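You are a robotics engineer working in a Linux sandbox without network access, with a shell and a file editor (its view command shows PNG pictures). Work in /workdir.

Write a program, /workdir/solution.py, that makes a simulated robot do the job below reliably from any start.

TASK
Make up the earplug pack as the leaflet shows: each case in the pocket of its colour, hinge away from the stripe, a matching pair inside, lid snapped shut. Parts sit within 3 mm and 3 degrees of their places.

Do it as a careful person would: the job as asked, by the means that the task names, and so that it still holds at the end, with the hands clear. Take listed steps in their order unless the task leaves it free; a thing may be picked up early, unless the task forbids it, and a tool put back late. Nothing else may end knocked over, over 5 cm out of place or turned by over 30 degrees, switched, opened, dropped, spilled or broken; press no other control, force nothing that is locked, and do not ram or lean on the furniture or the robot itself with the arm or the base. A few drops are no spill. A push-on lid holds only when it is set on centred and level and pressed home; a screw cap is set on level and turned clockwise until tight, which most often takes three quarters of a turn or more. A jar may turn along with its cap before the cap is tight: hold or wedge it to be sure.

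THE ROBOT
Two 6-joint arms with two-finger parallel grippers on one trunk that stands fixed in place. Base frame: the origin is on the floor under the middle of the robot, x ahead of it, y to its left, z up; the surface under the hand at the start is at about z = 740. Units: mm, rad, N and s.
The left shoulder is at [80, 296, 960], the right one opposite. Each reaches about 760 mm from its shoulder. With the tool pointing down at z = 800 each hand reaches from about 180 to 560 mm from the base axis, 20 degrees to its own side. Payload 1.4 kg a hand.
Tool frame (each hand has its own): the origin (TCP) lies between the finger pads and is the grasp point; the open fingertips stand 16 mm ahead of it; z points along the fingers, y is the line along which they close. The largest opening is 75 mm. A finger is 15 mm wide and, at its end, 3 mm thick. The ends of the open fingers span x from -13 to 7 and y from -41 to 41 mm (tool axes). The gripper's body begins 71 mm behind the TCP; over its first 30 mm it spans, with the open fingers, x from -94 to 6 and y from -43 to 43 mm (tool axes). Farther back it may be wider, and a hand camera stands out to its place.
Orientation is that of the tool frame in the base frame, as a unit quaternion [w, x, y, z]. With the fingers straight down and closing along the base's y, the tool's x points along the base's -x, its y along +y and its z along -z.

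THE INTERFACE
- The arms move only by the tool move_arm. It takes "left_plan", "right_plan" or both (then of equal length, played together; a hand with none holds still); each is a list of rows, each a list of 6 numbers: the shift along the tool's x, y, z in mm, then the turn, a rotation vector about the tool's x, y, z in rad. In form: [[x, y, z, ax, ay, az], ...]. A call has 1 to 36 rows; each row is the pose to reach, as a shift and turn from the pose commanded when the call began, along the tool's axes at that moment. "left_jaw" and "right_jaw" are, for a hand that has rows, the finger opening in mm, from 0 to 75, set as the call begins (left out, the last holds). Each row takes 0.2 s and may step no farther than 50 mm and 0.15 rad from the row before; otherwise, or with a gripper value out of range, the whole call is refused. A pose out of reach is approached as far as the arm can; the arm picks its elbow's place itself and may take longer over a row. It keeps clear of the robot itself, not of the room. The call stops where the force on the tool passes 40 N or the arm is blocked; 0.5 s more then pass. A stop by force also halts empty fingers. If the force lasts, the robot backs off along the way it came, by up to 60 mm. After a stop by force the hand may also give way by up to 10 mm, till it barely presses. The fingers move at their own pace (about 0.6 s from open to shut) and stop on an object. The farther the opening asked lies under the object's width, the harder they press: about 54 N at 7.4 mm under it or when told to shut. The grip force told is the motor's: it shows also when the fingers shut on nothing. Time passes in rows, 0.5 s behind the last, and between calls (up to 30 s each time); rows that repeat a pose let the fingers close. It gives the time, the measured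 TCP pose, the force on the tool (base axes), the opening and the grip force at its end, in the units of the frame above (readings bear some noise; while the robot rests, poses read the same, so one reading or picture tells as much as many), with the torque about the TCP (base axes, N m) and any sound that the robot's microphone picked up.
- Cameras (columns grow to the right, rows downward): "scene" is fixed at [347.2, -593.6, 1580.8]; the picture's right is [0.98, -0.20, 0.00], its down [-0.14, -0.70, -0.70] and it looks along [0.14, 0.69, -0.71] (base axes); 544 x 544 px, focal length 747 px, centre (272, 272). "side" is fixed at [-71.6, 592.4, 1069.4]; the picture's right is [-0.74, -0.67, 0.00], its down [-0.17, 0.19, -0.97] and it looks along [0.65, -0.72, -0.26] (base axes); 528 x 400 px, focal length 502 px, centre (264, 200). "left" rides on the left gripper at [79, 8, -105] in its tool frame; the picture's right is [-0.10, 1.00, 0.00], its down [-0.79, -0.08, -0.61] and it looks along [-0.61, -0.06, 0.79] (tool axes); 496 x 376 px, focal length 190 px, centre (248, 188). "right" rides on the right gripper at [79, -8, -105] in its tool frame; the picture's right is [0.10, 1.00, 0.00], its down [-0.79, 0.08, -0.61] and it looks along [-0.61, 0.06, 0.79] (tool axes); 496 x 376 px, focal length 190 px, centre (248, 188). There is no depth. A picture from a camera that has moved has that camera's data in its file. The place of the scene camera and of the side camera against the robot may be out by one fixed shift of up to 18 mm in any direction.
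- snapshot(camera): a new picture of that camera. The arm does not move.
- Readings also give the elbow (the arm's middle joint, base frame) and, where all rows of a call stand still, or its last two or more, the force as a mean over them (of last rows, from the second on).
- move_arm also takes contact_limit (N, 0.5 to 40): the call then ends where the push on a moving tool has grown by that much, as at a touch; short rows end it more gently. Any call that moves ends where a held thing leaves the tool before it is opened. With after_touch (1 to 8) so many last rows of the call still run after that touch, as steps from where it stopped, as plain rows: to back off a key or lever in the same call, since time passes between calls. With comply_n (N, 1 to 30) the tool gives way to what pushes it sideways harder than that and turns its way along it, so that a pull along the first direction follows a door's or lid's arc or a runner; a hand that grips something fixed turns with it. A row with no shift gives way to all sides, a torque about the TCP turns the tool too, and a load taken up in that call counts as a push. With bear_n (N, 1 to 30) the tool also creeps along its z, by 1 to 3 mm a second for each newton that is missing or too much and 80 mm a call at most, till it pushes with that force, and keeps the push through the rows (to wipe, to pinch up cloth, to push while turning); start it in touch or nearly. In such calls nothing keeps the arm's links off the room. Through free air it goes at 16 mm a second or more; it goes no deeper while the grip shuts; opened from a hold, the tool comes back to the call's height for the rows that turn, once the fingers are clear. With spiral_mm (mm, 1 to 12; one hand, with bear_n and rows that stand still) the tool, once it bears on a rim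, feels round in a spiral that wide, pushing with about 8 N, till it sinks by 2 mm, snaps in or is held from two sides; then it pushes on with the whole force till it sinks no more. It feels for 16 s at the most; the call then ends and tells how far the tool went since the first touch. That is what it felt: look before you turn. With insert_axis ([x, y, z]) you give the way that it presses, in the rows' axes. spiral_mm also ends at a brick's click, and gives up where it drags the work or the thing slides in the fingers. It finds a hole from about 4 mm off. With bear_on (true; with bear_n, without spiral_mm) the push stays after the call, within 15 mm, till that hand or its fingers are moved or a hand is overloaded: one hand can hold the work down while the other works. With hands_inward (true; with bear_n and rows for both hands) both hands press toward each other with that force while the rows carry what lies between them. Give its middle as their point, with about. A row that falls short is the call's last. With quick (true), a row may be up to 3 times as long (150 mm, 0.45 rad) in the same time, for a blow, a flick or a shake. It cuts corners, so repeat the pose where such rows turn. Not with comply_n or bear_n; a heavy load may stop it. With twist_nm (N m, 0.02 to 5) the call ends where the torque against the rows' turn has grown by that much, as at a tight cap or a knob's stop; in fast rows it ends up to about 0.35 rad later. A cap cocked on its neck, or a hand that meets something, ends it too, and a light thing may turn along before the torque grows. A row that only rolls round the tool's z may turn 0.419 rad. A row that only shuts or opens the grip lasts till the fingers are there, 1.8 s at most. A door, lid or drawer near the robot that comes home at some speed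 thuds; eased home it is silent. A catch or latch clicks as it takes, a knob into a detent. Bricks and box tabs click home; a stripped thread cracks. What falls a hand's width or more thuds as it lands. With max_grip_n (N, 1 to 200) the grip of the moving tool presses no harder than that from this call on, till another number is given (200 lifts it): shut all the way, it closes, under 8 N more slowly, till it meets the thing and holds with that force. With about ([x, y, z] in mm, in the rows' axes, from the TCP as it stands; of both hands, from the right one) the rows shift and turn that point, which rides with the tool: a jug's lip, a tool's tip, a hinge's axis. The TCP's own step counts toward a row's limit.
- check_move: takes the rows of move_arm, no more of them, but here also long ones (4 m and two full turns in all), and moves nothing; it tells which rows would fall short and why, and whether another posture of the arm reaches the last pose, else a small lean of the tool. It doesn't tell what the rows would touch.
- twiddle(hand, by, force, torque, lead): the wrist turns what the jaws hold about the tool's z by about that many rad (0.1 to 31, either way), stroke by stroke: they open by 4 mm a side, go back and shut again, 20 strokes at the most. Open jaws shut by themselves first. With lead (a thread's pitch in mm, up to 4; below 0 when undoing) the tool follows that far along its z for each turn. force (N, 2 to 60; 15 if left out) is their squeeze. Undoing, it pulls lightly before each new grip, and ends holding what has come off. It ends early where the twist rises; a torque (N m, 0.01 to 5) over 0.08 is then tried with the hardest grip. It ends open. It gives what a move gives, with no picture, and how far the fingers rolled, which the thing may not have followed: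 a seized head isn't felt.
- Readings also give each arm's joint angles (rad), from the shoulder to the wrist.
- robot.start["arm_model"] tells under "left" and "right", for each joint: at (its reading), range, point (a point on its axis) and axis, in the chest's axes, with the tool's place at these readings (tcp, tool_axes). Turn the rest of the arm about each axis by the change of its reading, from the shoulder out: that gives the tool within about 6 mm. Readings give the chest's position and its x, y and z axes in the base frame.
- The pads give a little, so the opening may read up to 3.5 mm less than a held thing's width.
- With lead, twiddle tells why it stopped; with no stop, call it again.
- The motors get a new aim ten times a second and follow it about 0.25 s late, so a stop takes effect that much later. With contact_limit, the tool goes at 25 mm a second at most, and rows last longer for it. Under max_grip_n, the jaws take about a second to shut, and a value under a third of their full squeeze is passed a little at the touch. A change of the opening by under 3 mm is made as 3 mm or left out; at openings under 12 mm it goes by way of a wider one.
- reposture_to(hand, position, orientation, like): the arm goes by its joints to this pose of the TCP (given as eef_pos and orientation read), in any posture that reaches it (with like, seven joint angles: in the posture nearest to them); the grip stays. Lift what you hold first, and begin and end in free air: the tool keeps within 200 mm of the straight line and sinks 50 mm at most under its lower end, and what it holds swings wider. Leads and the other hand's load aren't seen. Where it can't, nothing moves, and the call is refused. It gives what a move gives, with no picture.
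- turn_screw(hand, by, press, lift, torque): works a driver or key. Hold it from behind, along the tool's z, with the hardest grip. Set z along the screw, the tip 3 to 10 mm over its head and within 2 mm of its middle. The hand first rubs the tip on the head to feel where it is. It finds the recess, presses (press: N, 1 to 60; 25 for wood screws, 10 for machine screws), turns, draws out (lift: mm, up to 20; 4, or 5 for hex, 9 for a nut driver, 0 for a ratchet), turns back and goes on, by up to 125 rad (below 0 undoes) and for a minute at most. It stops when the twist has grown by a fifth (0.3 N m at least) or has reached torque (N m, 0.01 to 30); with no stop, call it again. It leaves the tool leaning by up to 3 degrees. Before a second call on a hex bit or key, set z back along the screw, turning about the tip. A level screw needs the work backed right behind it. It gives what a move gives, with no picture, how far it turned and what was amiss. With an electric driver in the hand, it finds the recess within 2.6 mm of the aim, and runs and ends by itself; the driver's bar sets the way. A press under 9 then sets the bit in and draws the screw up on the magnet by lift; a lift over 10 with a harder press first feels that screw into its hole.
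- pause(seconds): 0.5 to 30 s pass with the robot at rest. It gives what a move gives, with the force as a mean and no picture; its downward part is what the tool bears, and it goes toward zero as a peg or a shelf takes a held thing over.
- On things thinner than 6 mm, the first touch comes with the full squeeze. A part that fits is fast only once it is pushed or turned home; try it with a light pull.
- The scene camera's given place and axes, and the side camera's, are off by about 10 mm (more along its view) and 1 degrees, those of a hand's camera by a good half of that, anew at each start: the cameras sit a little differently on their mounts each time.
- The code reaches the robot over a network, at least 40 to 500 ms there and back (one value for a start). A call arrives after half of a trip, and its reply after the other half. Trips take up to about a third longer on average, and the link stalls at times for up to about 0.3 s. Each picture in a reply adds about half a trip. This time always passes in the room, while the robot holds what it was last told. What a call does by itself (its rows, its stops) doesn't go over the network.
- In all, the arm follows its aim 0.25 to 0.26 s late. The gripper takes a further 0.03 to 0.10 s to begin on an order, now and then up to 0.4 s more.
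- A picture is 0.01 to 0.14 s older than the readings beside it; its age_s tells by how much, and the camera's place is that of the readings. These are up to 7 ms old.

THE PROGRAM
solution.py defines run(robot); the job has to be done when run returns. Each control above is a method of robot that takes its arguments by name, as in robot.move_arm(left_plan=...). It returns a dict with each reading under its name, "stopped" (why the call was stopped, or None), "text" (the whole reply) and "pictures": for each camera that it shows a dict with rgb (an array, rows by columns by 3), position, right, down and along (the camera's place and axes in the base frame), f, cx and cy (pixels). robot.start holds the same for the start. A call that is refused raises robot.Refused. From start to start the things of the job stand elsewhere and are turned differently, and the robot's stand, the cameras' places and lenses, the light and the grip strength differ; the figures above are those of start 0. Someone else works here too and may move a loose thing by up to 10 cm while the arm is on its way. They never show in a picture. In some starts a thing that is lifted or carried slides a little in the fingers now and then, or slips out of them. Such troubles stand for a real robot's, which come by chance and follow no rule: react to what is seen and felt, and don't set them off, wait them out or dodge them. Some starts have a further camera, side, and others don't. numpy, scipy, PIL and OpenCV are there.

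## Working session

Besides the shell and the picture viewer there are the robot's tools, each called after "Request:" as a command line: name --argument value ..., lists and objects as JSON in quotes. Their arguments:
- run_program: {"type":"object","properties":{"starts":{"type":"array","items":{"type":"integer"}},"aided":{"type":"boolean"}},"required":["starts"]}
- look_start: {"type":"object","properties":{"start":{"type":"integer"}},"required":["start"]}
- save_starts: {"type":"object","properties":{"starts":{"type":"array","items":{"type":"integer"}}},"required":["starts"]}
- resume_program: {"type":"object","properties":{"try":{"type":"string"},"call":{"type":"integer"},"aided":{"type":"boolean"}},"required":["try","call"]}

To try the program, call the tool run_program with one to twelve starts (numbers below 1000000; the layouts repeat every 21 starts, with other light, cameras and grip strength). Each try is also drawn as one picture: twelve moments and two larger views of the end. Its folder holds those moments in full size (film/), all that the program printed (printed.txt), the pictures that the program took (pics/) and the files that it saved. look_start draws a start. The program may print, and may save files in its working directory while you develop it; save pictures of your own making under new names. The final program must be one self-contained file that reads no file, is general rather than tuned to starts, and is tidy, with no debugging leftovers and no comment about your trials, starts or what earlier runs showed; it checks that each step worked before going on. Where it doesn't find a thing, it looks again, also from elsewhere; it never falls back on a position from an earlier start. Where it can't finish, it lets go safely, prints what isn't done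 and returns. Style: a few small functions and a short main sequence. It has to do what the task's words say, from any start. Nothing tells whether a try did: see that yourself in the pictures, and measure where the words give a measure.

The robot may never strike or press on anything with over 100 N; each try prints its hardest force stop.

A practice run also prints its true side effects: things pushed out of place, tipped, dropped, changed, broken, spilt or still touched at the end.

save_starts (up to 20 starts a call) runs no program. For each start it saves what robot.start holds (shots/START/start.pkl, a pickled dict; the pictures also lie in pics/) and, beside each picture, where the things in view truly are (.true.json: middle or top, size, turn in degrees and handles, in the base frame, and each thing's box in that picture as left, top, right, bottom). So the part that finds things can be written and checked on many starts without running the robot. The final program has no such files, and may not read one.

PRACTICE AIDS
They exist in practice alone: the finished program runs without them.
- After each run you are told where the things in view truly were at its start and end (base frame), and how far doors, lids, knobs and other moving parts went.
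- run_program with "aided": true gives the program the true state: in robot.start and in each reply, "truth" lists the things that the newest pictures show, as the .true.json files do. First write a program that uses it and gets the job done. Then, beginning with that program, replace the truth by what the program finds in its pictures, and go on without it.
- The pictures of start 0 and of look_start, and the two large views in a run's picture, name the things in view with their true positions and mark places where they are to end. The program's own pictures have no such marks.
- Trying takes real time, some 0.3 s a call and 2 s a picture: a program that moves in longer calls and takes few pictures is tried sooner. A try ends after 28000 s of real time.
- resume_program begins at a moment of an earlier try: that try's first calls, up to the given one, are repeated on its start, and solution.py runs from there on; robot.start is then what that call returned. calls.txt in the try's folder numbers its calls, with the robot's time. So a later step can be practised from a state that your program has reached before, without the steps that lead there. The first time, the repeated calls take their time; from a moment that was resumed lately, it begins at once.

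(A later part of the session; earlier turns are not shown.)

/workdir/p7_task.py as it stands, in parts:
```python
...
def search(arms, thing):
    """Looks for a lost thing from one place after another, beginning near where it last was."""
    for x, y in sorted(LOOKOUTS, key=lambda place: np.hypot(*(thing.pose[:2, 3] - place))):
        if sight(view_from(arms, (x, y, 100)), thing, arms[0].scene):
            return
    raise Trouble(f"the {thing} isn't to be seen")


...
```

```bash
cd /workdir && cat p6_hand.py p7_task.py hooks.py e12.py build.sh
```

```text
# ---------------------------------------------------------------- picking, placing and shutting

TRAVEL = 42.0  # the fingertips' height on the way
HOVER = 10.0  # how far above its place a thing is lined up
LID_REACH = 37.7  # from a hinge to the fingers that touch the free edge of its lid


@dataclass
class Handling:
    """How a kind of thing is held."""
    point: tuple  # where on it the fingertips go
    leeway: tuple  # how far from there they may be
    ready: float  # the opening on the way down to it
    width: float  # the opening that the fingers read on it
    squeeze: float
    release: float  # the opening that lets it go
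    least_match: float  # how well it still shows between the fingers


HANDLING = {"case": Handling((-3, 0, 5.9), (2.5, 1.2, 0.9), 47, 34.3, 15, 44, 0.4),
            "plug": Handling((-5.5, 0, -1.3), (2.2, 1.2, 0.8), 21, 10.7, 10, 14, 0.08)}


def weights_for(leeway, swing=np.zeros(6)):
    """Weighs a change of pose by its leeway, as it will stand after a swing has undone its height."""
    shear = np.eye(6) - np.outer(swing * [1, 1, 0, 1, 1, 1], np.eye(6)[2])
    return shear / np.array([*leeway, *np.radians([2.5, 3, 1.5])])[:, None]


def rise(arm, height=TRAVEL):
    if arm.tips[2, 3] < height - 8:
        arm.go(at_height(arm.tips, height), pace=10)


def travel(arm, target, height=TRAVEL, **options):
    """Rises, then goes over to a pose above the target."""
    rise(arm)
    arm.go(at_height(target, height), **options)


def settle(arm, aim, weights):
    """Corrects the hand until it is where aim(), which looks anew each time, wants it."""
    for tries in range(10):
        change = difference(aim(), arm.tips)
        if np.abs(weights @ change).max() < 1 + 0.1 * tries:
            return
        arm.nudge(change, weights)
    raise Trouble(f"the {arm.side} hand doesn't get to its place")


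def holds(arm, thing):
    return abs(arm.opening - HANDLING[thing.kind].width) < 2.5


def pick(arm, thing, grip):
    """Grips a thing. Gives its pose in the fingertips' frame."""
    how = HANDLING[thing.kind]

    def aim():
        seen, match = fit_lying(arm.look(), thing)
        if match < how.least_match:
            raise Trouble(f"the {thing} isn't where it was")
        if thing.kind == "case":
            thing.pose = seen.pose
        return thing.pose @ grip

    travel(arm, thing.pose @ grip, opening=how.ready)
    before = thing.pose
    if not sight(arm.look(), thing, arm.scene):
        raise Trouble(f"the {thing} isn't where it was")
    change = difference(thing.pose, before)
    if np.linalg.norm(change[:3]) > 6 or abs(change[5]) > 0.3:
        raise Trouble(f"the {thing} has moved")
    arm.go(shifted(thing.pose @ grip, [0, 0, 1]), pace=8)
    settle(arm, aim, weights_for(how.leeway))
    offset = inverse(thing.pose) @ arm.tips
    flip = turn([0, 0, yaw_of(grip)])
    fingers = flip.T @ offset[:3, 2]
    arm.set_fingers(0, rows=6, max_grip_n=how.squeeze)
    if not holds(arm, thing):
        arm.set_fingers(how.ready)
        raise Trouble(f"the fingers missed the {thing}")
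    return inverse(pose(offset[:3, 3] * [1, 0, 1], flip @ hand_axes(np.arctan2(fingers[0], -fingers[2]))))


def held_pose(arm, thing, gripped):
    """Looks how a thing lies in the fingers, in case that it has slid since it was gripped."""
    thing.pose = arm.tips @ gripped
    view = arm.look()
    if not holds(arm, thing):
        raise Trouble(f"the {thing} has slipped out")
    thing.pose = arm.tips @ gripped
    if thing.kind == "case" or thing.pose[0, 3] < -30:
        thing.pose = fit_thing([view], thing, [0.15, 0.3, 1.0, 0.003, 0.02, 0.02, 0.005])[0].pose
    return inverse(arm.tips) @ thing.pose


def put(arm, thing, held, goal, leeway=(4, 4, 4), lowest=0.0):
    """Sets a held thing down at goal(). The fingertips go no lower than lowest."""
    def aim(height, held_now):
        target = goal() @ inverse(held_now)
        target = at_height(target, max(target[2, 3], lowest))
        return shifted(moved_by(target, swing * (height - 2)), [0, 0, 2]) if height else target

    swing = arm.swing(arm.joints_for(goal() @ inverse(held), arm.joints)[0])
    if lowest:
        travel(arm, shifted(aim(0, held), [-40 - aim(0, held)[0, 3], 0, 0]))
        held = held_pose(arm, thing, held)
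    travel(arm, aim(HOVER, held))
    for _ in range(4):
        arm.go(aim(HOVER, held_pose(arm, thing, held)), pace=8)
        settle(arm, lambda: aim(HOVER, held_pose(arm, thing, held)), weights_for(leeway, swing))
        gap = arm.tips[2, 3] - aim(0, inverse(arm.tips) @ thing.pose)[2, 3]
        for _ in range(2):
            arm.lower(gap + (0 if lowest else 2))
            gap = -difference(aim(0, held_pose(arm, thing, held)), arm.tips)[2]
            if gap < 1.5:
                arm.set_fingers(HANDLING[thing.kind].release)
                thing.pose = goal()
                return rise(arm)
    raise Trouble(f"the {thing} doesn't go down into its place")


def lid_path(case, lean, preload=2.0):
    """Poses for the fingers, whose near edges push a lid's free edge up and towards its hinge.

    Pushed so, the case stays down in its pocket. Once the lid lies along the fingers, their tips
    carry it on round until it is flat."""
    angles = np.r_[np.radians([6, 12, 18, 24, 30]), np.linspace(np.radians(37), lean + np.radians(81), 14)]
    radii = LID_REACH + np.r_[9, 7, 4.5, 2, -0.5, np.full(14, -preload)]
    tips = radii * np.exp(1j * angles) + 10 * np.exp(1j * (lean - np.pi / 2))
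    tips = np.append(tips, abs(tips[-1]) * np.exp(1j * np.linspace(np.angle(tips[-1]), np.radians(162), 8)[1:]))
    return [case.pose @ pose(HINGE + (tip.real - 2, 0, tip.imag), hand_axes(lean)) for tip in tips]


def shut_lid(arm, case, preload=2.0, stop=None):
    """Swings a lid over and, without letting it spring back, presses it home."""
    paths = (lid_path(case, lean, preload) for lean in np.radians([30, 35, 40, 45]))
    path = next((path for path in paths if arm.reaches(path[0], 0.55)), None)
    if not path:
        raise Trouble(f"the {arm.side} arm doesn't reach the lid of the {case}")

    def aim():
        arm.look()
        return path[0]

    rise(arm, TRAVEL + 15)
    travel(arm, path[0], height=TRAVEL + 10, opening=14)
    arm.go(aim(), pace=8)
    settle(arm, aim, weights_for((2, 2, 2)))
    arm.trace(path[1:stop], touching=True)
    heard = arm.reading.get("heard")
    arm.look()
    tr(arm, case, f"swept p{preload} {heard}")
    for force in (6, 10, 15, 22) if not stop else ():
        if heard == "click" or arm.tips[2, 3] < 17:
            break
        arm.press(force)
        heard = arm.reading.get("heard")
        arm.look()
        tr(arm, case, f"press{force} {heard}")
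    arm.go(shifted(arm.tips, [-8, 0, 35]), pace=8)


# ---------------------------------------------------------------- the job

PLUG_SLOT, PLUG_PITCH = 7.0, 13.8
RIM_CLEAR = 15.6
LOOKOUTS = [(x, y) for x in (-35, -130) for y in (210, 70, -70, -210)]
RESTING_PLACES = [(-55, 0), (-38, 90), (-38, -90), (-38, 170), (-38, -170)]


def park(arm):
    if not arm.parked:
        rise(arm)
        arm.go(inverse(arm.board) @ pose((340, 330 * arm.sign, 930), hand_axes(np.radians(10))), pace=25)
        arm.parked = True


def overview(arm, y=130, **options):
    arm.go(inverse(arm.board) @ pose((470, y * arm.sign, 890), hand_axes(np.radians(12))), **options)


def take_turn(arms, arm):
    """Clears the other arm away, and makes sure that this one knows where the board is."""
    for other in arms:
        if other is not arm:
            park(other)
    for y in (130, 210, 50):
        if not arm.sees_board:
            rise(arm)
            overview(arm, y)
            with suppress(Trouble):
                arm.find_board()
    if not arm.sees_board:
        raise Trouble("the board isn't to be seen")
    return arm


def nearest_arm(arms, place):
    return max(arms, key=lambda arm: arm.sign * apply(arm.board, place)[1])


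def view_from(arms, place):
    """Looks with the fingertips at a place: by the arm that is out if it can, as steeply as it can."""
    nearest = nearest_arm(arms, place)
    for arm, lean in product(sorted(arms, key=lambda arm: (arm.parked, arm is not nearest)), (12, 20, 28, 35)):
        target = pose(place, hand_axes(np.radians(lean)))
        if arm.reaches(target):
            travel(take_turn(arms, arm), target, place[2], opening=14)
            return arm.look()
    raise Trouble("no arm can look from there")


def calibrate(arm):
    """Finds the camera's place on the hand from the fingers, seen at two openings."""
    overview(arm, opening=45)
    shots = [(arm.snapshot(), arm.opening)]
    arm.set_fingers(75)
    arm.mount, _ = fit_mount(arm.mount, shots + [(arm.snapshot(), arm.opening)])


def survey(arms):
    """Has each arm look over its half of the board."""
    scene = arms[0].scene
    for arm in arms:
        calibrate(arm)
        with suppress(Trouble):
            arm.find_board()
        travel(take_turn(arms, arm) if not arm.sees_board else arm, pose((-35, 140 * arm.sign, 0), hand_axes(np.radians(16))), 110)
        view = arm.look()
        scene.pocket_ys.update({stripe_colour(view, y): y for y in POCKET_YS})
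        for thing in scene.things:
            if thing.lost:
                sight(view, thing, scene)
        park(arm)


def search(arms, thing):
    """Looks for a lost thing from one place after another, beginning near where it last was."""
    for x, y in sorted(LOOKOUTS, key=lambda place: np.hypot(*(thing.pose[:2, 3] - place))):
        if sight(view_from(arms, (x, y, 100)), thing, arms[0].scene):
            return
    raise Trouble(f"the {thing} isn't to be seen")


def resting_place(scene, thing):
    """A free place on the board where a thing can be set down and gripped anew."""
    def room(place):
        return min(45, *(np.hypot(*(apply(other.pose, other.corners())[:, :2] - place).T).min() for other in scene.known(but=thing)))

    x, y = max(RESTING_PLACES, key=room)
    return flat_pose(x, y, rest_height(thing.kind, x, y))


def plan(arms, thing, goal):
    """An arm, a grip and a target: the goal if one arm can bring the thing there, else a stop on the way."""
    stop = resting_place(arms[0].scene, thing)
    targets = [goal] + [stop @ flat_pose(0, 0, 0, yaw) for yaw in np.radians([0, 90, -90])]
    arms = sorted(arms, key=lambda arm: arm is not nearest_arm(arms, (thing.pose[:3, 3] + goal[:3, 3]) / 2))
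    for target, flip, elbow, lean, arm in product(targets, (0, np.pi), (0.85, 0.62), (25, 30, 35, 15, 5), arms):
        grip = pose(HANDLING[thing.kind].point, hand_axes(np.radians(lean), flip))
        if all(arm.reaches(at_height(place @ grip, z), elbow) for place in (target, thing.pose) for z in (5, TRAVEL)):
            return arm, grip, target
    raise Trouble(f"no arm reaches the {thing}")


def carry(arm, thing, grip, goal, **options):
    """Picks a thing and puts it down. If it doesn't go there, it is set down on the board."""
    held = pick(arm, thing, grip)
    try:
        put(arm, thing, held, goal, **options)
    except Trouble:
        thing.lost = True
        if holds(arm, thing):
            stop = resting_place(arm.scene, thing)
            put(arm, thing, held, lambda: stop)
            thing.lost = False
        raise


def bring(arms, thing, goal, **options):
    """Brings a thing to goal(), by way of stops on the board where one grip can't do it."""
    for _ in range(3):
        if thing.lost:
            search(arms, thing)
        final = goal()
        arm, grip, target = plan(arms, thing, final)
        if target is final:
            return carry(take_turn(arms, arm), thing, grip, goal, **options)
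        carry(take_turn(arms, arm), thing, grip, lambda: target)
        park(arm)
    raise Trouble(f"the {thing} can't be turned to fit")


def is_seated(arms, case):
    """Looks at a case from two sides, and tells whether it sits in its pocket."""
    pocket = arms[0].scene.pocket(case.colour)
    views = [view_from(arms, (10, pocket[1, 3] + aside, 55)) for aside in (45, -45)]
    seen, share = fit_thing(views, replace(case, pose=pocket), [2, 2, 2, 0.05, 0.05, 0.05, 0.02])
    change = difference(seen.pose, arms[0].scene.pocket(case.colour))
    case.pose, case.lost = seen.pose, min(overlap(view, seen) for view in views) < GOOD_MATCH
    return not case.lost and np.all(np.abs(change) < [3, 3, 3, 0.08, 0.08, 0.07])


def seat_case(arms, colour):
    scene = arms[0].scene
    bring(arms, scene.cases[colour], lambda: scene.pocket(colour), leeway=(1.0, 0.7, 3))
    if not is_seated(arms, scene.cases[colour]):
        raise Trouble(f"the {colour} case doesn't sit in its pocket")


def fill_case(arms, colour):
    scene = arms[0].scene
    case = scene.cases[colour]
    for plug, slot in zip(scene.plugs[colour], (PLUG_SLOT, PLUG_SLOT - PLUG_PITCH)):
        if plug.lost or np.abs(plug.pose - case.pose)[:2, 3].max() > 14:
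            bring(arms, plug, lambda: scene.pocket(colour) @ pose((0.5, slot, CASE_FLOOR + PLUG_RADIUS)),
                  leeway=(1.6, 1.0, 3), lowest=RIM_CLEAR)
            view_from(arms, (50, case.pose[1, 3], 55))


def shut_case(arms, colour):
    case = arms[0].scene.cases[colour]
    case.pose = arms[0].scene.pocket(colour)
    shut_lid(take_turn(arms, nearest_arm(arms, case.pose[:3, 3])), case)
    case.lid = 0.0
    if not is_seated(arms, case):
        case.lid = LID_OPEN
        raise Trouble(f"the {colour} case isn't shut")


def attempt(step, arms, colour, tries=5):
    """Repeats a step until it has worked. Gives what was last amiss if it never does."""
    for _ in range(tries):
        try:
            return step(arms, colour)
        except Trouble as trouble:
            amiss = trouble
    print(f"Not done: {amiss}.")


def run(robot):
    scene = Scene()
    arms = [Arm(robot, "left", scene), Arm(robot, "right", scene)]
    survey(arms)
    for step in (seat_case, fill_case):
        for colour in COLOURS:
            attempt(step, arms, colour)
        checkpoint(arms)
    def from_outside(colour):
        place = scene.pocket(colour)[:3, 3]
        side = nearest_arm(arms, place).sign
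        return side, -side * place[1]
    for colour in sorted(COLOURS, key=from_outside):
        attempt(shut_case, arms, colour, 2)
    for arm in arms:
        park(arm)


# ---------------------------------------------------------------- development hooks
import pickle, time, traceback, os
np.set_printoptions(precision=1, suppress=True, linewidth=220)
_LOG, _F, _T = [], open("log.txt", "w"), {"n": 0, "truth": None, "calls": 0}
def note(*a): print(*a, file=_F, flush=True)
def _ps(T):
    return f"({T[0,3]:.1f},{T[1,3]:.1f},{T[2,3]:.1f}|r{np.degrees(np.arcsin(T[2,1])):.1f} p{np.degrees(np.arctan2(-T[2,0],abs(T[2,2]))):.1f} y{np.degrees(yaw_of(T)):.1f})"
def _d(e): return f"{e[:3]}{np.degrees(e[3:])}"
_play = Arm.play
def play(self, commands, opening=None, **o):
    q0, t0 = self.joints, self.tips
    try: _play(self, commands, opening, **o)
    finally:
        _T["calls"] += 1; r = self.reading
        _LOG.append(dict(side=self.side, q0=q0, q=self.joints, cmd=np.array(commands), tips=self.tips, n=_T["calls"], f=r[self.side + "_force"], m=r[self.side + "_wrist_torque"], w=self.opening, text=r["text"][-300:]))
        extra = {k: v for k, v in r.items() if not k.startswith(("left", "right", "chest")) and k not in ("text", "pictures", "clock", "truth", "arm_model") and v}
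        note(f" {_T['calls']:3d} {self.side[0]} {len(commands)}r {_ps(self.tips)} dq{((commands[-1]-q0)*1e3).round().astype(int)} miss{((commands[-1]-self.joints)*1e3).round().astype(int)} w{self.opening:.1f} F{np.array(r[self.side+'_force']).round().astype(int)}", extra or "")
Arm.play = play
def snapshot(self):
    r = self.robot.snapshot(camera=self.side); _T["truth"] = r.get("truth"); _T["calls"] += 1
    v = View(r["pictures"][self.side]); v.n = _T["calls"]; return v
Arm.snapshot = snapshot
_fc = fit_camera
def fit_camera(view, tray, root, doubt):
    out = _fc(view, tray, root, doubt); _T["cam"] = f"sh {out[1]:.2f} chi {np.linalg.norm(out[0][:6]):.1f} tray{tray[:2,3]}"; return out
_look = Arm.look
def look(self, *a, **k):
    before = self.tips
    try: v = _look(self, *a, **k)
    except Trouble: note("     look failed", _T.get("cam")); raise
    note(f" {_T['calls']:3d} look {_ps(self.tips)} jump{(self.tips-before)[:3,3]} {_T['cam']}")
    _LOG.append(dict(look=_T["calls"], side=self.side, camera=v.camera, mount=self.mount, w=self.opening, q=self.joints, tips=self.tips, truth=_T["truth"], clutter=[(t.kind, t.colour, t.pose, t.lid) for t in self.scene.known()], tray=self.scene.tray))
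    return v
Arm.look = look
_ft = fit_thing
def _true(t):
    T = [u for u in (_T["truth"] or {}) if isinstance(u, dict) and u["name"].endswith(t.kind)] if not isinstance(_T["truth"], dict) else []
    B = [u for u in (_T["truth"] or []) if u["name"] == "earplug board"]
    if B: _T["board"] = np.array(B[0]["centre"])
    if not T or "board" not in _T: return ""
    u = min(T, key=lambda u: np.linalg.norm(u["centre"] - _T["board"] - t.pose[:3, 3]))
    return f"TRUE {u['centre'] - _T['board'] - [0, 0, 5.2 * (t.kind == 'case')]} t{u['tilt']} y{u['yaw'] + 90:.0f}"
def fit_thing(views, thing, spread, search=0):
    t, share = _ft(views, thing, spread, search); view = views[-1]
    if not _T.get("quiet"):
        note(f"       {t} {_ps(t.pose)} d{(t.pose-thing.pose)[:3,3]} lid {np.degrees(t.lid):.0f} sh {share:.2f} ov {overlap(view, t):.2f}", _true(t))
        _LOG.append(dict(fit=getattr(view, "n", 0), camera=view.camera, thing=(t.kind, t.colour, t.pose, t.lid), was=thing.pose))
    return t, share
_st = spot_things
def spot_things(*a):
    _T["quiet"] = True; out = _st(*a); _T["quiet"] = False
    for t, m in out: note(f"       spot {t} {_ps(t.pose)} {m:.2f}")
    return out
def _trace(name):
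    f = globals().get(name)
    def g(*a, **k):
        note(name.upper(), *[getattr(x, "side", None) or (_ps(x) if isinstance(x, np.ndarray) and x.shape == (4, 4) else str(x)) for x in a if isinstance(x, (Arm, Thing, str, np.ndarray))])
        try: return f(*a, **k)
        except Trouble as e: note("TROUBLE in", name, e); raise
    if f: globals()[name] = g
for _n in "pick put search shut_lid is_seated seat_case fill_case shut_case".split(): _trace(_n)
def tr(arm, case, tag):
    T = _T["truth"]
    if not T or "board" not in _T: return
    b = _T["board"]
    lid = [u for u in T if u["name"] == case.colour + " case lid"]
    cs = [u for u in T if u["name"] == "tinted case"]
    c = min(cs, key=lambda u: np.linalg.norm(u["centre"] - b - case.pose[:3, 3]))
    t = ([u for u in T if u["name"] == "pack tray"] + [dict(centre=b, yaw=-90)])[0]
    ps = [u for u in T if u["name"] == "silicone plug" and np.abs(np.subtract(u["centre"], c["centre"])).max() < 25]
    f = (inverse(case.pose) @ arm.tips)[:3, 3]
    note("  TR", tag, case.colour, "f", f, "lid", lid[0]["now"] if lid else None, "case", c["centre"] - b, c["yaw"] + 90, c["tilt"], "tray", (t["centre"] - b)[:2], t["yaw"] + 90, *[f"P{np.subtract(u['centre'], c['centre'])}{u['yaw'] + 90:.0f},{u['tilt']}" for u in ps])
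    return lid[0]["now"] if lid else None, c["tilt"], c["centre"][2] - b[2]
def checkpoint(arms):
    state = [{k: v for k, v in vars(a).items() if k not in ("robot", "scene", "chain")} for a in arms]
    sc = arms[0].scene
    pickle.dump((state, [vars(a.chain) for a in arms], [vars(t) for t in sc.things], sc.pocket_ys, sc.tray), open(f"state{_T['calls']}.pkl", "wb"))
    note("CHECKPOINT", _T["calls"])
def restore(robot, path):
    state, chains, things, ys, tray = pickle.load(open(path, "rb"))
    scene = Scene(); scene.pocket_ys, scene.tray = ys, tray; arms = []
    for t, v in zip(scene.things, things): vars(t).update(v)
    for s, c in zip(state, chains):
        a = Arm.__new__(Arm); vars(a).update(s); a.robot, a.scene, a.chain = robot, scene, Chain.__new__(Chain); vars(a.chain).update(c); arms.append(a)
    return arms
_run = run
def run(robot):
    try: _run(robot)
    except Exception: note(traceback.format_exc()); print(traceback.format_exc()[-600:])
    finally: pickle.dump(_LOG, open("log.pkl", "wb"))


def run(robot):
    scene = Scene()
    arms = [Arm(robot, "left", scene), Arm(robot, "right", scene)]
    survey(arms)
    for step in (seat_case, fill_case):
        for colour in COLOURS:
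            attempt(step, arms, colour)
            if step is fill_case: tr(arms[0], scene.cases[colour], "filled")
        checkpoint(arms)
    k = 0
    for colour in sorted(COLOURS, key=lambda c: scene.pocket(c)[1, 3]):
        case = scene.cases[colour]
        for trial in range(4):
            arm = take_turn(arms, nearest_arm(arms, scene.pocket(colour)[:3, 3]))
            case.pose = scene.pocket(colour)
            k += 1
            try:
                shut_lid(arm, case, (0.5, 2, 3.5)[k % 3], -3 if trial < 3 else None)
                robot.pause(seconds=2); _T["calls"] += 1
                arm.look()
            except Trouble: break
            lid, tilt, z = tr(arm, case, "after")
            if tilt > 1 or z > 9.5:
                case.lost = True
                attempt(seat_case, arms, colour, 3)
        case.lid = 0.0
        is_seated(arms, case)
    for arm in arms: park(arm)
#!/bin/sh
# ./build.sh [final] : concatenates the parts into solution.py
cd /workdir
cat p1_geom.py p2_shapes.py p3_view.py p4_find.py p5_arm.py p6_hand.py p7_task.py > solution.py
[ "$1" = final ] || cat $1 hooks.py >> solution.py
python -m py_compile solution.py
```

```bash
cd /workdir && for s in 0 1 3 4 7 8; do echo "== $s"; grep "TR swept\|TR after\|TR press" runs/021_start$s/log.txt | cut -c1-120 | awk '{$1="";print}' | sed 's/tray.*//' | paste - - | cut -c1-230; done | head -130
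```

```text
== 0
 swept p2 None blue f [-3.6 -1.2 24.5] lid 13.8 case [ 33. -83. 9.] 0.0 0 	 after blue f [-12.1 -1.5 57.9] lid 144.8 case [ 34. -83. 9.] 0.0 0 
 swept p3.5 None blue f [-3.1 -0.8 22.5] lid 8.3 case [ 33. -82. 9.] 0.0 0 	 after blue f [-11.5 -0.7 56. ] lid 144.8 case [ 33. -82. 9.] 0.0 0 
 swept p0.5 None blue f [-6.2 -2.1 24.7] lid 12.3 case [ 33. -82. 9.] 0.0 0 	 after blue f [-15.3 -3.1 57.5] lid 144.8 case [ 33. -82. 9.] 0.0 0 
 swept p2 None blue f [-6.1 -0. 20.2] lid 2.0 case [ 33. -82. 9.] 0.0 0 	 press6 click blue f [-6.5 -0.4 19.2] lid -0.0 case [ 34. -82. 9.] 0.0 0 
 after blue f [-15.8 -3.1 50.7] lid -0.0 case [ 33. -82. 9.] 0.0 0 	 swept p3.5 None green f [-1.5 0.6 26. ] lid 20.6 case [ 33. -26. 9.] 0.0 0 
 after green f [-9.6 0. 60. ] lid 144.8 case [ 33. -26. 9.] 0.0 0 	 swept p0.5 None green f [-4.3 0.4 30.1] lid 26.2 case [ 33. -26. 9.] 0.0 0 
 after green f [-12. 0.1 67.2] lid 144.8 case [ 33. -26. 9.] 0.0 0 	 swept p2 None green f [-2.4 1.8 29.5] lid 26.8 case [ 33. -26. 9.] 0.0 0 
 after green f [-8. 0.1 67.7] lid 144.8 case [ 33. -26. 9.] 0.0 0 	 swept p3.5 None green f [-7.2 -0.1 19.1] lid 1.9 case [ 34. -26. 9.] 0.0 0 
 press6 None green f [-7.4 0. 18.9] lid 1.7 case [ 34. -26. 9.] 0.0 0 	 press10 click green f [-7.1 -0. 18.1] lid -0.0 case [ 34. -26. 9.] 0.0 0 
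 after green f [-14.1 0.4 54.4] lid -0.0 case [ 34. -26. 9.] 0.0 0 	 swept p0.5 None yellow f [-4.3 0.7 28.6] lid 144.7 case [33. 29. 9.] 0.0 0 
 after yellow f [-10.5 0.9 65. ] lid 144.7 case [33. 29. 9.] 0.0 0 	 swept p2 None yellow f [-2.8 1.3 28.3] lid 24.2 case [33. 29. 9.] 0.0 0 
 after yellow f [-8.9 0.9 65.2] lid 144.8 case [33. 29. 9.] 0.0 0 	 swept p3.5 None yellow f [-2.2 1.3 26.7] lid 21.3 case [33. 29. 9.] 0.0 0 
 after yellow f [-8.7 0.2 63.6] lid 144.8 case [33. 29. 9.] 0.0 0 	 swept p0.5 None yellow f [-9.7 1.1 19.4] lid 2.1 case [34. 28. 9.] 0.0 0 
 press6 click yellow f [-10.9 1.6 18.2] lid -0.0 case [33. 29. 9.] 0.0 0 	 after yellow f [-18.2 1.9 53.6] lid -0.0 case [33. 29. 9.] 0.0 0 
 swept p2 None red f [-2.6 -0.2 28.7] lid 24.8 case [33. 84. 9.] 0.0 0 	 after red f [-9.5 -0.5 64.4] lid 144.8 case [33. 84. 9.] 0.0 0 
 swept p3.5 None red f [-1.2 0.8 27.1] lid 22.9 case [33. 84. 9.] 0.0 0 	 after red f [-7.9 1. 62.8] lid 144.8 case [33. 84. 9.] 0.0 0 
 swept p0.5 None red f [-3.8 0.7 28.1] lid 22.7 case [33. 84. 9.] 0.0 0 	 after red f [-12.3 0.9 61.6] lid 144.8 case [33. 84. 9.] 0.0 0 
 swept p2 None red f [-8.3 1.6 19.3] lid 2.1 case [33. 84. 9.] 0.0 0 	 press6 None red f [-8.6 1.6 19. ] lid 1.8 case [33. 84. 9.] 0.0 0 
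 press10 click red f [-8.5 1.6 18.1] lid -0.0 case [34. 84. 9.] 0.0 0 	 after red f [-16.9 1.3 52.8] lid -0.0 case [34. 84. 9.] 0.0 0 
== 1
 swept p2 None blue f [-2.7 0.1 24. ] lid 13.7 case [ 33. -82. 9.] 0.0 0 	 after blue f [-9.1 1.2 61.1] lid 144.8 case [ 33. -82. 9.] 0.0 0 
 swept p3.5 None blue f [-2.3 -1. 22.5] lid 10.1 case [ 33. -82. 9.] 0.0 0 	 after blue f [-10.1 0.2 57. ] lid 144.8 case [ 33. -83. 9.] 0.0 0 
 swept p0.5 None blue f [-4.7 -1.6 24.6] lid 13.8 case [ 33. -83. 9.] 0.0 0 	 after blue f [-11.7 -0.9 60. ] lid 144.8 case [ 33. -83. 9.] 0.0 0 
 swept p2 click blue f [-6.9 -1.5 18.7] lid -0.0 case [ 34. -82. 9.] 0.0 0 	 after blue f [-14.3 -2.7 52.8] lid -0.0 case [ 34. -82. 9.] 0.0 0 
 swept p3.5 None green f [-1.6 -1.6 25.1] lid 16.9 case [ 33. -28. 9.] 0.0 0 	 after green f [-7.8 -1.4 60.3] lid 144.8 case [ 33. -28. 9.] 0.0 0 
 swept p0.5 None green f [-6.6 0.3 25.7] lid 15.2 case [ 33. -28. 9.] 0.0 0 	 after green f [-13.7 -1.3 61.2] lid 144.8 case [ 33. -28. 9.] 0.0 0 
 swept p2 None green f [-5.4 0.5 23.8] lid 11.6 case [ 33. -28. 9.] 0.0 0 	 after green f [-14.4 0.8 58.7] lid 144.8 case [ 33. -28. 9.] 0.0 0 
 swept p3.5 click green f [-3.9 -0.1 18.5] lid -0.0 case [ 35. -26. 9.] 0.0 0 	 after green f [-14. 0. 52.8] lid -0.0 case [ 34. -27. 9.] 0.0 0 
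 swept p0.5 None yellow f [-5.8 2. 23.3] lid 10.8 case [33. 29. 9.] 0.0 0 	 after yellow f [-14. 2.3 57.8] lid 144.8 case [33. 29. 9.] 0.0 0 
 swept p2 None yellow f [-2.7 -0.4 27. ] lid 21.5 case [33. 28. 9.] 0.0 0 	 after yellow f [-9.4 -0.8 63.3] lid 144.8 case [33. 28. 9.] 0.0 0 
 swept p3.5 None yellow f [-2.8 0.2 25.3] lid 17.7 case [33. 29. 9.] 0.0 0 	 after yellow f [-9.8 0.2 59.7] lid 144.8 case [33. 29. 9.] 0.0 0 
 swept p0.5 None yellow f [-9.8 0.5 18.7] lid 144.7 case [33. 29. 9.] 0.0 0 	 press6 None yellow f [-15.5 4.7 11.5] lid 145.0 case [33. 29. 9.] 0.0 0 
 after yellow f [-22.3 2.7 49.3] lid 145.0 case [33. 29. 9.] 0.0 0 	 swept p2 None red f [-1.2 1.4 29.8] lid 146.2 case [33. 84. 9.] 0.0 0 
 after red f [-8.3 0.4 65.8] lid 146.2 case [33. 84. 9.] 0.0 0 	 swept p3.5 None red f [-1.4 1.1 26.1] lid 20.8 case [33. 84. 9.] 0.0 0 
 after red f [-9.2 2.3 61.8] lid 144.8 case [33. 84. 9.] 0.0 0 	 swept p0.5 None red f [-3.9 2.5 27.9] lid 22.6 case [33. 84. 9.] 0.0 0 
 after red f [-13. 2.5 63.4] lid 144.8 case [33. 84. 9.] 0.0 0 	 swept p2 None red f [-5.1 2.5 19.2] lid 2.0 case [34. 83. 9.] 0.0 0 
 press6 click red f [-5.6 2.8 18.1] lid -0.0 case [34. 84. 9.] 0.0 0 	 after red f [-14.2 3.6 52.7] lid -0.0 case [34. 84. 9.] 0.0 0 
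== 3
 swept p2 None blue f [-6.1 -0.6 23.1] lid 10.3 case [ 34. -82. 9.] 0.0 0 	 after blue f [-13.6 -0.7 57.4] lid 144.8 case [ 33. -82. 9.] 0.0 0 
 swept p3.5 None blue f [-2.6 -0.9 22.8] lid 11.5 case [ 34. -83. 9.] 0.0 0 	 after blue f [-11.8 -1.9 57.3] lid 144.8 case [ 33. -83. 9.] 0.0 0 
 swept p0.5 None blue f [-6.5 -0.7 25.5] lid 15.4 case [ 33. -83. 9.] 0.0 0 	 after blue f [-15. -1.1 59.1] lid 144.8 case [ 33. -83. 9.] 0.0 0 
 swept p2 click blue f [-5.1 0.3 18.2] lid -0.0 case [ 36. -82. 9.] 0.0 0 	 after blue f [-13.2 -0.6 50.5] lid -0.0 case [ 35. -82. 9.] 0.0 0 
 swept p3.5 None green f [-3.4 -0.1 23.1] lid 10.3 case [ 33. -26. 9.] 0.0 0 	 after green f [-16.2 2.2 53.4] lid 144.8 case [ 33. -26. 9.] 0.0 0 
 swept p0.5 None green f [-5. -0.3 26.4] lid 17.0 case [ 33. -26. 9.] 0.0 0 	 after green f [-13.3 -0.5 62.3] lid 144.8 case [ 33. -26. 9.] 0.0 0 
 swept p2 None green f [-5.3 -0.8 23.2] lid 9.7 case [ 33. -26. 9.] -1.0 0 	 after green f [-11.4 -0.3 57.1] lid 144.8 case [ 33. -26. 9.] 0.0 0 
 swept p3.5 None green f [-3. -0.5 19.9] lid 2.0 case [ 34. -27. 9.] 0.0 0 	 press6 click green f [-3.5 -0.2 19.1] lid -0.0 case [ 33. -27. 9.] 0.0 0 
 after green f [-13.7 -1.3 53.1] lid -0.0 case [ 33. -27. 9.] 0.0 0 	 swept p0.5 None yellow f [-4.8 -0.4 27.3] lid 19.2 case [33. 29. 9.] 0.0 0 
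 after yellow f [-10.8 -0.7 65.3] lid 144.8 case [33. 29. 9.] 0.0 0 	 swept p2 None yellow f [-4.3 0.3 26.2] lid 17.3 case [33. 29. 9.] 0.0 0 
 after yellow f [-13.8 0.7 58.4] lid 144.8 case [33. 29. 9.] 0.0 0 	 swept p3.5 None yellow f [-2. -0. 26.7] lid 19.9 case [33. 29. 9.] 0.0 0 
 after yellow f [-8.5 0.8 65. ] lid 144.8 case [33. 29. 9.] 0.0 0 	 swept p0.5 click yellow f [-8.4 0.2 19.1] lid -0.0 case [34. 28. 9.] 0.0 0 
 after yellow f [-17.2 0.4 54.5] lid -0.0 case [34. 28. 9.] 0.0 0 	 swept p2 None red f [-2.5 1. 29.5] lid 25.6 case [33. 84. 9.] 0.0 0 
 after red f [-9.7 0. 66.3] lid 144.8 case [33. 84. 9.] 0.0 0 	 swept p3.5 None red f [-1.4 0.9 27.4] lid 22.0 case [33. 84. 9.] 0.0 0 
 after red f [-3.4 -0.1 68.1] lid 144.8 case [33. 84. 9.] 0.0 0 	 swept p0.5 None red f [-3.1 -0.8 29.3] lid 24.6 case [33. 84. 9.] 0.0 0 
 after red f [-10.8 -1.8 65.9] lid 144.8 case [33. 84. 9.] 0.0 0 	 swept p2 None red f [-5.2 0.5 19.8] lid 1.9 case [35. 83. 9.] 0.0 0 
 press6 click red f [-5.9 0.7 18.9] lid -0.0 case [35. 83. 9.] 0.0 0 	 after red f [-12.3 -0.2 57.2] lid -0.0 case [35. 83. 9.] 0.0 0 
== 4
 swept p2 None blue f [-3.1 -1.5 25.1] lid 14.7 case [ 33. -82. 9.] 0.0 0 	 after blue f [-12.7 -0.8 58.8] lid 144.8 case [ 33. -82. 9.] 0.0 0 
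 swept p3.5 None blue f [-1.1 -2. 25.2] lid 16.4 case [ 33. -82. 9.] 0.0 0 	 after blue f [-8.5 -3.1 59.2] lid 144.8 case [ 33. -82. 9.] 0.0 0 
 swept p0.5 None blue f [-4.3 -0.7 25.5] lid 14.8 case [ 33. -82. 9.] 0.0 0 	 after blue f [-13.6 -1.2 58.2] lid 144.8 case [ 33. -83. 9.] 0.0 0 
 swept p2 None blue f [-7. 0.5 20.4] lid 2.1 case [ 34. -82. 9.] 0.0 0 	 press6 None blue f [-7.4 0.4 20. ] lid 1.8 case [ 33. -82. 9.] 0.0 0 
 press10 click blue f [-7.3 0.3 19.1] lid -0.0 case [ 34. -82. 9.] 0.0 0 	 after blue f [-16.7 -1.1 56.4] lid -0.0 case [ 34. -82. 9.] 0.0 0 
 swept p3.5 None green f [-1.6 0.2 25.5] lid 16.2 case [ 33. -27. 9.] 0.0 0 	 after green f [-8. 0.4 60. ] lid 144.8 case [ 33. -27. 9.] 0.0 0 
 swept p0.5 None green f [-4.1 0.6 28.9] lid 22.4 case [ 33. -28. 9.] 0.0 0 	 after green f [-14.1 0.5 63.8] lid 144.8 case [ 33. -28. 9.] 0.0 0 
 swept p2 None green f [-2. 1.4 29.1] lid 24.8 case [ 33. -28. 9.] 0.0 0 	 after green f [-11.1 0.7 64.5] lid 144.8 case [ 33. -28. 9.] 0.0 0 
 swept p3.5 click green f [-5.5 0.3 19.2] lid -0.0 case [ 35. -27. 9.] 0.0 0 	 after green f [-11.3 1.3 58.3] lid -0.0 case [ 35. -27. 9.] 0.0 0 
 swept p0.5 None yellow f [-5.5 -3.3 25.1] lid 13.1 case [33. 28. 9.] 0.0 0 	 after yellow f [-13.5 -1.1 60.4] lid 144.8 case [33. 28. 9.] 0.0 0 
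 swept p2 None yellow f [-3.1 -1.8 28.6] lid 22.7 case [33. 28. 9.] 0.0 0 	 after yellow f [-10.1 -2.2 64.5] lid 144.8 case [33. 28. 9.] 0.0 0 
 swept p3.5 None yellow f [-2.3 0.7 25.8] lid 16.9 case [33. 28. 9.] 0.0 0 	 after yellow f [-9.8 0.5 61.2] lid 144.8 case [33. 28. 9.] 0.0 0 
 swept p0.5 None yellow f [-8. -2.3 18.4] lid 144.8 case [33. 28. 9.] 0.0 0 	 press6 None yellow f [-12.2 -5. 14.9] lid 144.9 case [33. 28. 9.] 0.0 0 
 press10 None yellow f [-12. -4.9 14.6] lid 144.9 case [34. 28. 9.] 0.0 0 	 press15 None yellow f [-11.7 -4.8 14.6] lid 145.0 case [34. 28. 9.] 0.0 0 
 press22 None yellow f [-11.3 -4.9 14.8] lid 145.0 case [34. 28. 9.] 0.0 0 	 after yellow f [-16.4 -6.4 50. ] lid 145.1 case [34. 28. 9.] 0.0 0 
 swept p2 None red f [-4.1 -0.1 22. ] lid 7.3 case [33. 83. 9.] 0.0 0 	 after red f [-12.7 -0.7 51.3] lid 144.8 case [33. 83. 9.] 0.0 0 
 swept p3.5 None red f [-1.6 -0.3 26.2] lid 19.7 case [33. 83. 9.] 0.0 0 	 after red f [-7.4 -2.3 62.7] lid 144.8 case [33. 83. 9.] 0.0 0 
 swept p0.5 None red f [-4.9 -0.4 26.4] lid 17.4 case [33. 83. 9.] 0.0 0 	 after red f [-14. 1.2 58. ] lid 144.8 case [33. 83. 9.] 0.0 0 
 swept p2 click red f [-5.7 -0.3 18.9] lid -0.0 case [35. 83. 9.] 0.0 0 	 after red f [-16.1 1. 49.2] lid -0.0 case [35. 84. 9.] 0.0 0 
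== 7
 swept p2 None blue f [-2.5 0.2 24.6] lid 15.0 case [ 33. -82. 9.] 0.0 0 	 after blue f [-11.2 -1.2 58.3] lid 144.8 case [ 33. -83. 9.] 0.0 0 
 swept p3.5 None blue f [-0.4 -0.3 26. ] lid 19.6 case [ 33. -82. 9.] 0.0 0 	 after blue f [-8.5 0.4 59.8] lid 144.8 case [ 33. -83. 9.] 0.0 0 
 swept p0.5 None blue f [-5.7 -1.3 23.3] lid 9.7 case [ 33. -83. 9.] 0.0 0 	 after blue f [-13.9 -0.7 58.2] lid 144.8 case [ 33. -83. 9.] 0.0 0 
 swept p3.5 None green f [-4. -3.2 22.2] lid 7.6 case [ 33. -28. 9.] 0.0 0 	 after green f [-11.9 -5.1 54.2] lid 144.8 case [ 33. -28. 9.] 0.0 0 
 swept p0.5 None green f [-6. -0.3 23.9] lid 11.0 case [ 33. -28. 9.] 1.0 0 	 after green f [-15.2 2. 57.7] lid 144.8 case [ 33. -28. 9.] 1.0 0 
 swept p2 None green f [-5.2 0.3 23.1] lid 9.7 case [ 33. -28. 9.] 1.0 0 	 after green f [-13.2 1.3 58.3] lid 144.8 case [ 33. -28. 9.] 1.0 0 
 swept p3.5 None green f [-3.8 2.3 20. ] lid 2.1 case [ 34. -27. 9.] 0.0 0 	 press6 click green f [-3.9 2.3 19. ] lid -0.0 case [ 35. -26. 9.] 0.0 0 
 after green f [-15.2 0.9 51.2] lid -0.0 case [ 34. -27. 9.] 0.0 0 	 swept p0.5 None yellow f [-5.6 2. 22.4] lid 8.2 case [33. 28. 9.] 0.0 0 
 after yellow f [-14.3 2.4 54.6] lid 144.8 case [33. 28. 9.] 0.0 0 	 swept p2 None yellow f [-2.8 0.7 23. ] lid 11.1 case [33. 28. 9.] 0.0 0 
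 after yellow f [-10.4 0. 56. ] lid 144.8 case [33. 28. 9.] 0.0 0 	 swept p3.5 None yellow f [-3.1 1.8 21.4] lid 6.7 case [33. 29. 9.] 0.0 0 
 after yellow f [-9.5 2.4 57. ] lid 144.8 case [33. 29. 9.] 0.0 0 	 swept p0.5 click yellow f [-6.9 -0.1 18.5] lid -0.0 case [36. 27. 9.] 0.0 0 
 after yellow f [-16.6 -0.1 50.2] lid -0.0 case [34. 27. 9.] 0.0 0 	 swept p2 None red f [-3.3 0.3 24.6] lid 14.8 case [33. 83. 9.] 0.0 0 
 after red f [-10.8 -1.6 60.3] lid 144.8 case [33. 83. 9.] 0.0 0 	 swept p3.5 None red f [-2.1 -1.8 24.7] lid 15.8 case [33. 83. 9.] 0.0 0 
 after red f [-11.5 -1.8 57.9] lid 144.8 case [33. 83. 9.] -1.0 0 	 swept p0.5 None red f [-5.3 -0.7 27.8] lid 20.3 case [33. 82. 9.] 0.0 0 
 after red f [-13.9 -2.1 64.3] lid 144.8 case [33. 82. 9.] 0.0 0 	 swept p2 click red f [-6.7 -0.1 18.7] lid -0.0 case [35. 82. 9.] 0.0 0 
 after red f [-17.2 0.2 51.1] lid -0.0 case [35. 82. 9.] 0.0 0 	
== 8
 swept p2 None blue f [-1.3 -1.3 24.4] lid 17.1 case [ 33. -82. 9.] 0.0 0 	 after blue f [-7.2 1.2 61.4] lid 144.8 case [ 33. -82. 9.] 0.0 0 
 swept p3.5 None blue f [-3.1 -2.6 21.1] lid 7.3 case [ 33. -82. 9.] 0.0 0 	 after blue f [-10.4 -3.5 53.6] lid 144.8 case [ 33. -82. 9.] 0.0 0 
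 swept p0.5 None blue f [-3.8 1. 28.3] lid 23.3 case [ 33. -82. 9.] 0.0 0 	 after blue f [-10.2 2. 67.4] lid 144.8 case [ 33. -82. 9.] 0.0 0 
 swept p2 click blue f [-7.6 -0.5 18.2] lid -0.0 case [ 34. -81. 9.] 0.0 0 	 after blue f [-16.1 1.6 51.1] lid -0.0 case [ 34. -81. 9.] 0.0 0 
 swept p3.5 None green f [-5.5 1.3 21.4] lid 5.9 case [ 33. -28. 9.] 0.0 0 	 after green f [-14.8 2.6 51.8] lid 144.8 case [ 33. -28. 9.] 0.0 0 
 swept p0.5 None green f [-6.1 2.1 26.4] lid 16.6 case [ 33. -26. 9.] 0.0 0 	 after green f [-11.5 1.2 66.6] lid 144.8 case [ 33. -26. 9.] 0.0 0 
 swept p2 None green f [-4.2 2.5 23.4] lid 11.3 case [ 33. -26. 9.] 0.0 0 	 after green f [-9.8 0. 61.6] lid 144.8 case [ 33. -26. 9.] 0.0 0 
 swept p3.5 None green f [-4.3 0.2 19.4] lid 1.8 case [ 36. -28. 9.] 0.0 0 	 press6 click green f [-4.5 0.4 18.5] lid -0.0 case [ 36. -28. 9.] 0.0 0 
 after green f [-12.6 2.1 51.7] lid -0.0 case [ 35. -28. 9.] 0.0 0 	 swept p0.5 None yellow f [-4.3 0.4 25.7] lid 16.7 case [33. 27. 9.] 0.0 0 
 after yellow f [-12.2 2.7 57.7] lid 144.8 case [33. 27. 9.] 0.0 0 	 swept p2 None yellow f [-3.8 1. 24.6] lid 14.4 case [33. 27. 9.] 0.0 0 
 after yellow f [-12.4 1.3 60.2] lid 144.8 case [33. 27. 9.] 0.0 0 	 swept p3.5 None yellow f [-2.4 1.5 24.9] lid 16.1 case [33. 27. 9.] 0.0 0 
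 after yellow f [-9.7 1.1 64.5] lid 144.8 case [33. 27. 9.] 0.0 0 	 swept p0.5 click yellow f [-7.5 2.3 18.5] lid -0.0 case [35. 27. 9.] 0.0 0 
 after yellow f [-16.8 4.2 50.1] lid -0.0 case [35. 27. 9.] 0.0 0 	 swept p2 None red f [-4.3 1.4 25.6] lid 16.5 case [33. 83. 9.] 0.0 0 
 after red f [-11.6 0.5 63. ] lid 144.8 case [33. 83. 9.] 0.0 0 	 swept p3.5 None red f [-2.9 2.4 25. ] lid 16.0 case [33. 83. 9.] 0.0 0 
 after red f [-12. 2.1 59.8] lid 144.8 case [33. 83. 9.] 0.0 0 	 swept p0.5 None red f [-3.2 2.8 26.2] lid 18.5 case [33. 83. 9.] 0.0 0 
 after red f [-11. 5.8 59.1] lid 144.8 case [33. 83. 9.] 0.0 0 	 swept p2 None red f [-6.2 0.8 19.5] lid 2.0 case [35. 82. 9.] 0.0 0 
 press6 click red f [-6.9 1.2 18.4] lid -0.0 case [35. 82. 9.] 0.0 0 	 after red f [-15.1 3.2 55.4] lid -0.0 case [34. 82. 9.] 0.0 0 
```

```bash
cd /workdir && cat > la.py <<'E'
import re,sys,glob,collections
c=collections.Counter()
for f in sorted(glob.glob(f"runs/{sys.argv[1]}_start*/log.txt")):
    for l in open(f):
        m=re.search(r"TR swept p(\S+) (\S+) (\S+) f .* lid (\S+) case",l)
        if m:
            ok=float(m[4])<60; c[m[1],ok]+=1
            if not ok: print(f,l[:100])
print(sorted(c.items()))
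E
python la.py 021; grep -n "TROUBLE" runs/021_start*/log.txt | cut -c1-160; grep -n -B14 "TR swept p2 None red f \[-1.2" runs/021_start1/log.txt | cut -c1-200; grep -A12 "SHUT_LID right blue" runs/021_start7/log.txt | tail -14 | cut -c1-200
```

```text
runs/021_start0/log.txt   TR swept p0.5 None yellow f [-4.3  0.7 28.6] lid 144.7 case [33. 29.  9.] 0.0 0 tray [29.  1.] 0.0
runs/021_start1/log.txt   TR swept p0.5 None yellow f [-9.8  0.5 18.7] lid 144.7 case [33. 29.  9.] 0.0 0 tray [29.  1.] 0.0
runs/021_start1/log.txt   TR swept p2 None red f [-1.2  1.4 29.8] lid 146.2 case [33. 84.  9.] 0.0 0 tray [29.  1.] 0.0 P[ 1
runs/021_start4/log.txt   TR swept p0.5 None yellow f [-8.  -2.3 18.4] lid 144.8 case [33. 28.  9.] 0.0 0 tray [29.  1.] 0.0
[(('0.5', False), 3), (('0.5', True), 27), (('2', False), 1), (('2', True), 34), (('3.5', True), 30)]
runs/021_start0/log.txt:399:TROUBLE in fill_case the left camera doesn't find the board
runs/021_start1/log.txt:93:TROUBLE in seat_case the yellow case doesn't sit in its pocket
runs/021_start1/log.txt:99:TROUBLE in seat_case no arm reaches the yellow case
runs/021_start1/log.txt:101:TROUBLE in seat_case no arm reaches the yellow case
runs/021_start1/log.txt:103:TROUBLE in seat_case no arm reaches the yellow case
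runs/021_start1/log.txt:105:TROUBLE in seat_case no arm reaches the yellow case
runs/021_start1/log.txt:276:TROUBLE in put the red plug doesn't go down into its place
runs/021_start1/log.txt:290:TROUBLE in fill_case the red plug doesn't go down into its place
runs/021_start3/log.txt:208:TROUBLE in pick the left hand doesn't get to its place
runs/021_start3/log.txt:209:TROUBLE in fill_case the left hand doesn't get to its place
runs/021_start4/log.txt:348:TROUBLE in put the yellow plug doesn't go down into its place
runs/021_start4/log.txt:362:TROUBLE in fill_case the yellow plug doesn't go down into its place
runs/021_start4/log.txt:419:TROUBLE in put the yellow plug doesn't go down into its place
runs/021_start4/log.txt:433:TROUBLE in fill_case the yellow plug doesn't go down into its place
runs/021_start4/log.txt:484:TROUBLE in put the yellow plug doesn't go down into its place
runs/021_start4/log.txt:498:TROUBLE in fill_case the yellow plug doesn't go down into its place
runs/021_start4/log.txt:551:TROUBLE in put the yellow plug doesn't go down into its place
runs/021_start4/log.txt:565:TROUBLE in fill_case the yellow plug doesn't go down into its place
runs/021_start4/log.txt:611:TROUBLE in put the yellow plug doesn't go down into its place
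runs/021_start4/log.txt:625:TROUBLE in fill_case the yellow plug doesn't go down into its place
runs/021_start7/log.txt:464:TROUBLE in shut_lid the right camera doesn't find the board
710-  TR after yellow f [-22.3   2.7  49.3] lid 145.0 case [33. 29.  9.] 0.0 0 tray [29.  1.] 0.0 P[-1.  6.  2.]6,0 P[-2. -8.  2.]6,0
711-IS_SEATED yellow case
712- 525 l 14r (10.6,72.7,56.5|r-0.1 p12.3 y0.1) dq[-165  356 -788  812 -302  -54] miss[-1  3 -1  2 -2 -2] w14.3 F[ 4 -3  2] 
713- 526 look (10.3,71.9,57.0|r-0.0 p12.3 y-0.0) jump[-0.3 -0.8  0.5] sh 0.95 chi 1.8 tray[-0.6  0.8]
714- 527 l 10r (9.1,-17.5,53.5|r-0.1 p27.7 y-0.1) dq[ 193  -59  153 -294  201  145] miss[-1 -6  6 -4  4 -1] w14.3 F[ 1 -1 -1] 
715- 528 look (9.7,-16.9,53.2|r-0.1 p27.7 y0.0) jump[ 0.7  0.6 -0.3] sh 0.86 chi 0.6 tray[-0.7  0.9]
716-       yellow case (34.4,29.6,0.7|r0.2 p2.9 y0.7) d[ 0.1  1.2 -2.8] lid -0 sh 0.48 ov 0.24 TRUE [33.  29.   3.8] t0 y0
717-SHUT_LID left red case
718- 529 l 11r (101.9,84.7,54.4|r-0.0 p30.1 y0.4) dq[-239   94 -157  -29  -77 -235] miss[ 2  5  0 -3 -2 -3] w14.3 F[-7  3  0] 
719- 530 look (101.6,84.2,54.2|r-0.0 p30.1 y0.3) jump[-0.3 -0.6 -0.2] sh 0.82 chi 0.9 tray[-0.8  0.8]
720- 531 l 10r (102.3,83.7,11.5|r-0.1 p30.0 y0.2) dq[   1   36  105 -139   -1   -2] miss[  1  -4  15 -10   1  -1] w14.3 F[ 7 -4  0] 
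721- 532 look (100.8,84.0,10.2|r0.1 p29.7 y0.1) jump[-1.6  0.3 -1.4] sh 0.80 chi 2.3 tray[-0.9  0.9]
722- 533 l 26r (30.9,82.9,32.1|r0.0 p30.2 y0.1) dq[  63 -357  607 -243   28   57] miss[-2  2 -1  1 -4 -2] w14.3 F[ 3 -1  1] 
723- 534 look (32.9,84.7,33.3|r-0.1 p30.5 y0.5) jump[1.9 1.8 1.2] sh 0.90 chi 1.9 tray[-0.8  0.9]
724:  TR swept p2 None red f [-1.2  1.4 29.8] lid 146.2 case [33. 84.  9.] 0.0 0 tray [29.  1.] 0.0 P[ 1. -8.  3.]0,0 P[0. 8. 3.]-2,0
  TR after blue f [-13.9  -0.7  58.2] lid 144.8 case [ 33. -83.   9.] 0.0 0 tray [29.  0.] 0.0 P[ 1. -8.  3.]3,0 P[1. 7. 3.]2,0
SHUT_LID right blue case
 338 r 9r (96.5,-85.6,34.7|r-0.8 p28.1 y-0.0) dq[ -72  432 -779  325  -30  -68] miss[  0 -31   5  -9   1   0] w14.4 F[-2 -1 -2] 
 339 look (96.1,-83.6,34.9|r-0.8 p28.2 y0.2) jump[-0.4  1.9  0.2] sh 0.96 chi 1.5 tray[-0.1 -0.1]
 340 r 8r (104.7,-80.9,11.8|r0.2 p30.5 y0.1) dq[  -2  -13  135 -157    3    1] miss[-1 -7 18 -3  0  1] w14.4 F[8 4 1] 
     look failed sh 0.14 chi 0.7 tray[-0.2 -0.2]
TROUBLE in shut_lid the right camera doesn't find the board
IS_SEATED blue case
 342 r 8r (101.7,-82.1,36.4|r-0.2 p29.8 y0.1) dq[  0 -17 -86 103   0   0] miss[  0   0 -18   5   0   0] w14.4 F[9 4 0] 
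 343 r 15r (-48.1,-175.0,137.9|r-0.0 p11.9 y3.2) dq[ -97 -643  725  192 -159 -102] miss[  3  10 -20   9   1   6] w14.4 F[-6 -2 -2] 
 344 look (-47.5,-174.9,138.4|r-0.1 p12.1 y3.2) jump[-5.5 -4.4  9.1] sh 0.94 chi 0.8 tray[-0.2 -0.2]
 345 r 13r (11.5,-36.9,57.3|r0.3 p20.3 y-0.1) dq[ 224  482 -522  -54  125  258] miss[ 1  2  5  0  1 -1] w14.4 F[-8 -5 -2] 
 346 look (12.1,-38.9,57.1|r0.0 p20.3 y-0.1) jump[ 0.6 -2.  -0.1] sh 0.93 chi 1.5 tray[-0.5 -0. ]
 347 r 9r (5.0,-128.7,50.7|r-0.3 p11.3 y-0.1) dq[-174  -75  147   38 -107 -156] miss[ -2   5 -26   8   0  -4] w14.4 F[-5 -2 -1] 
```

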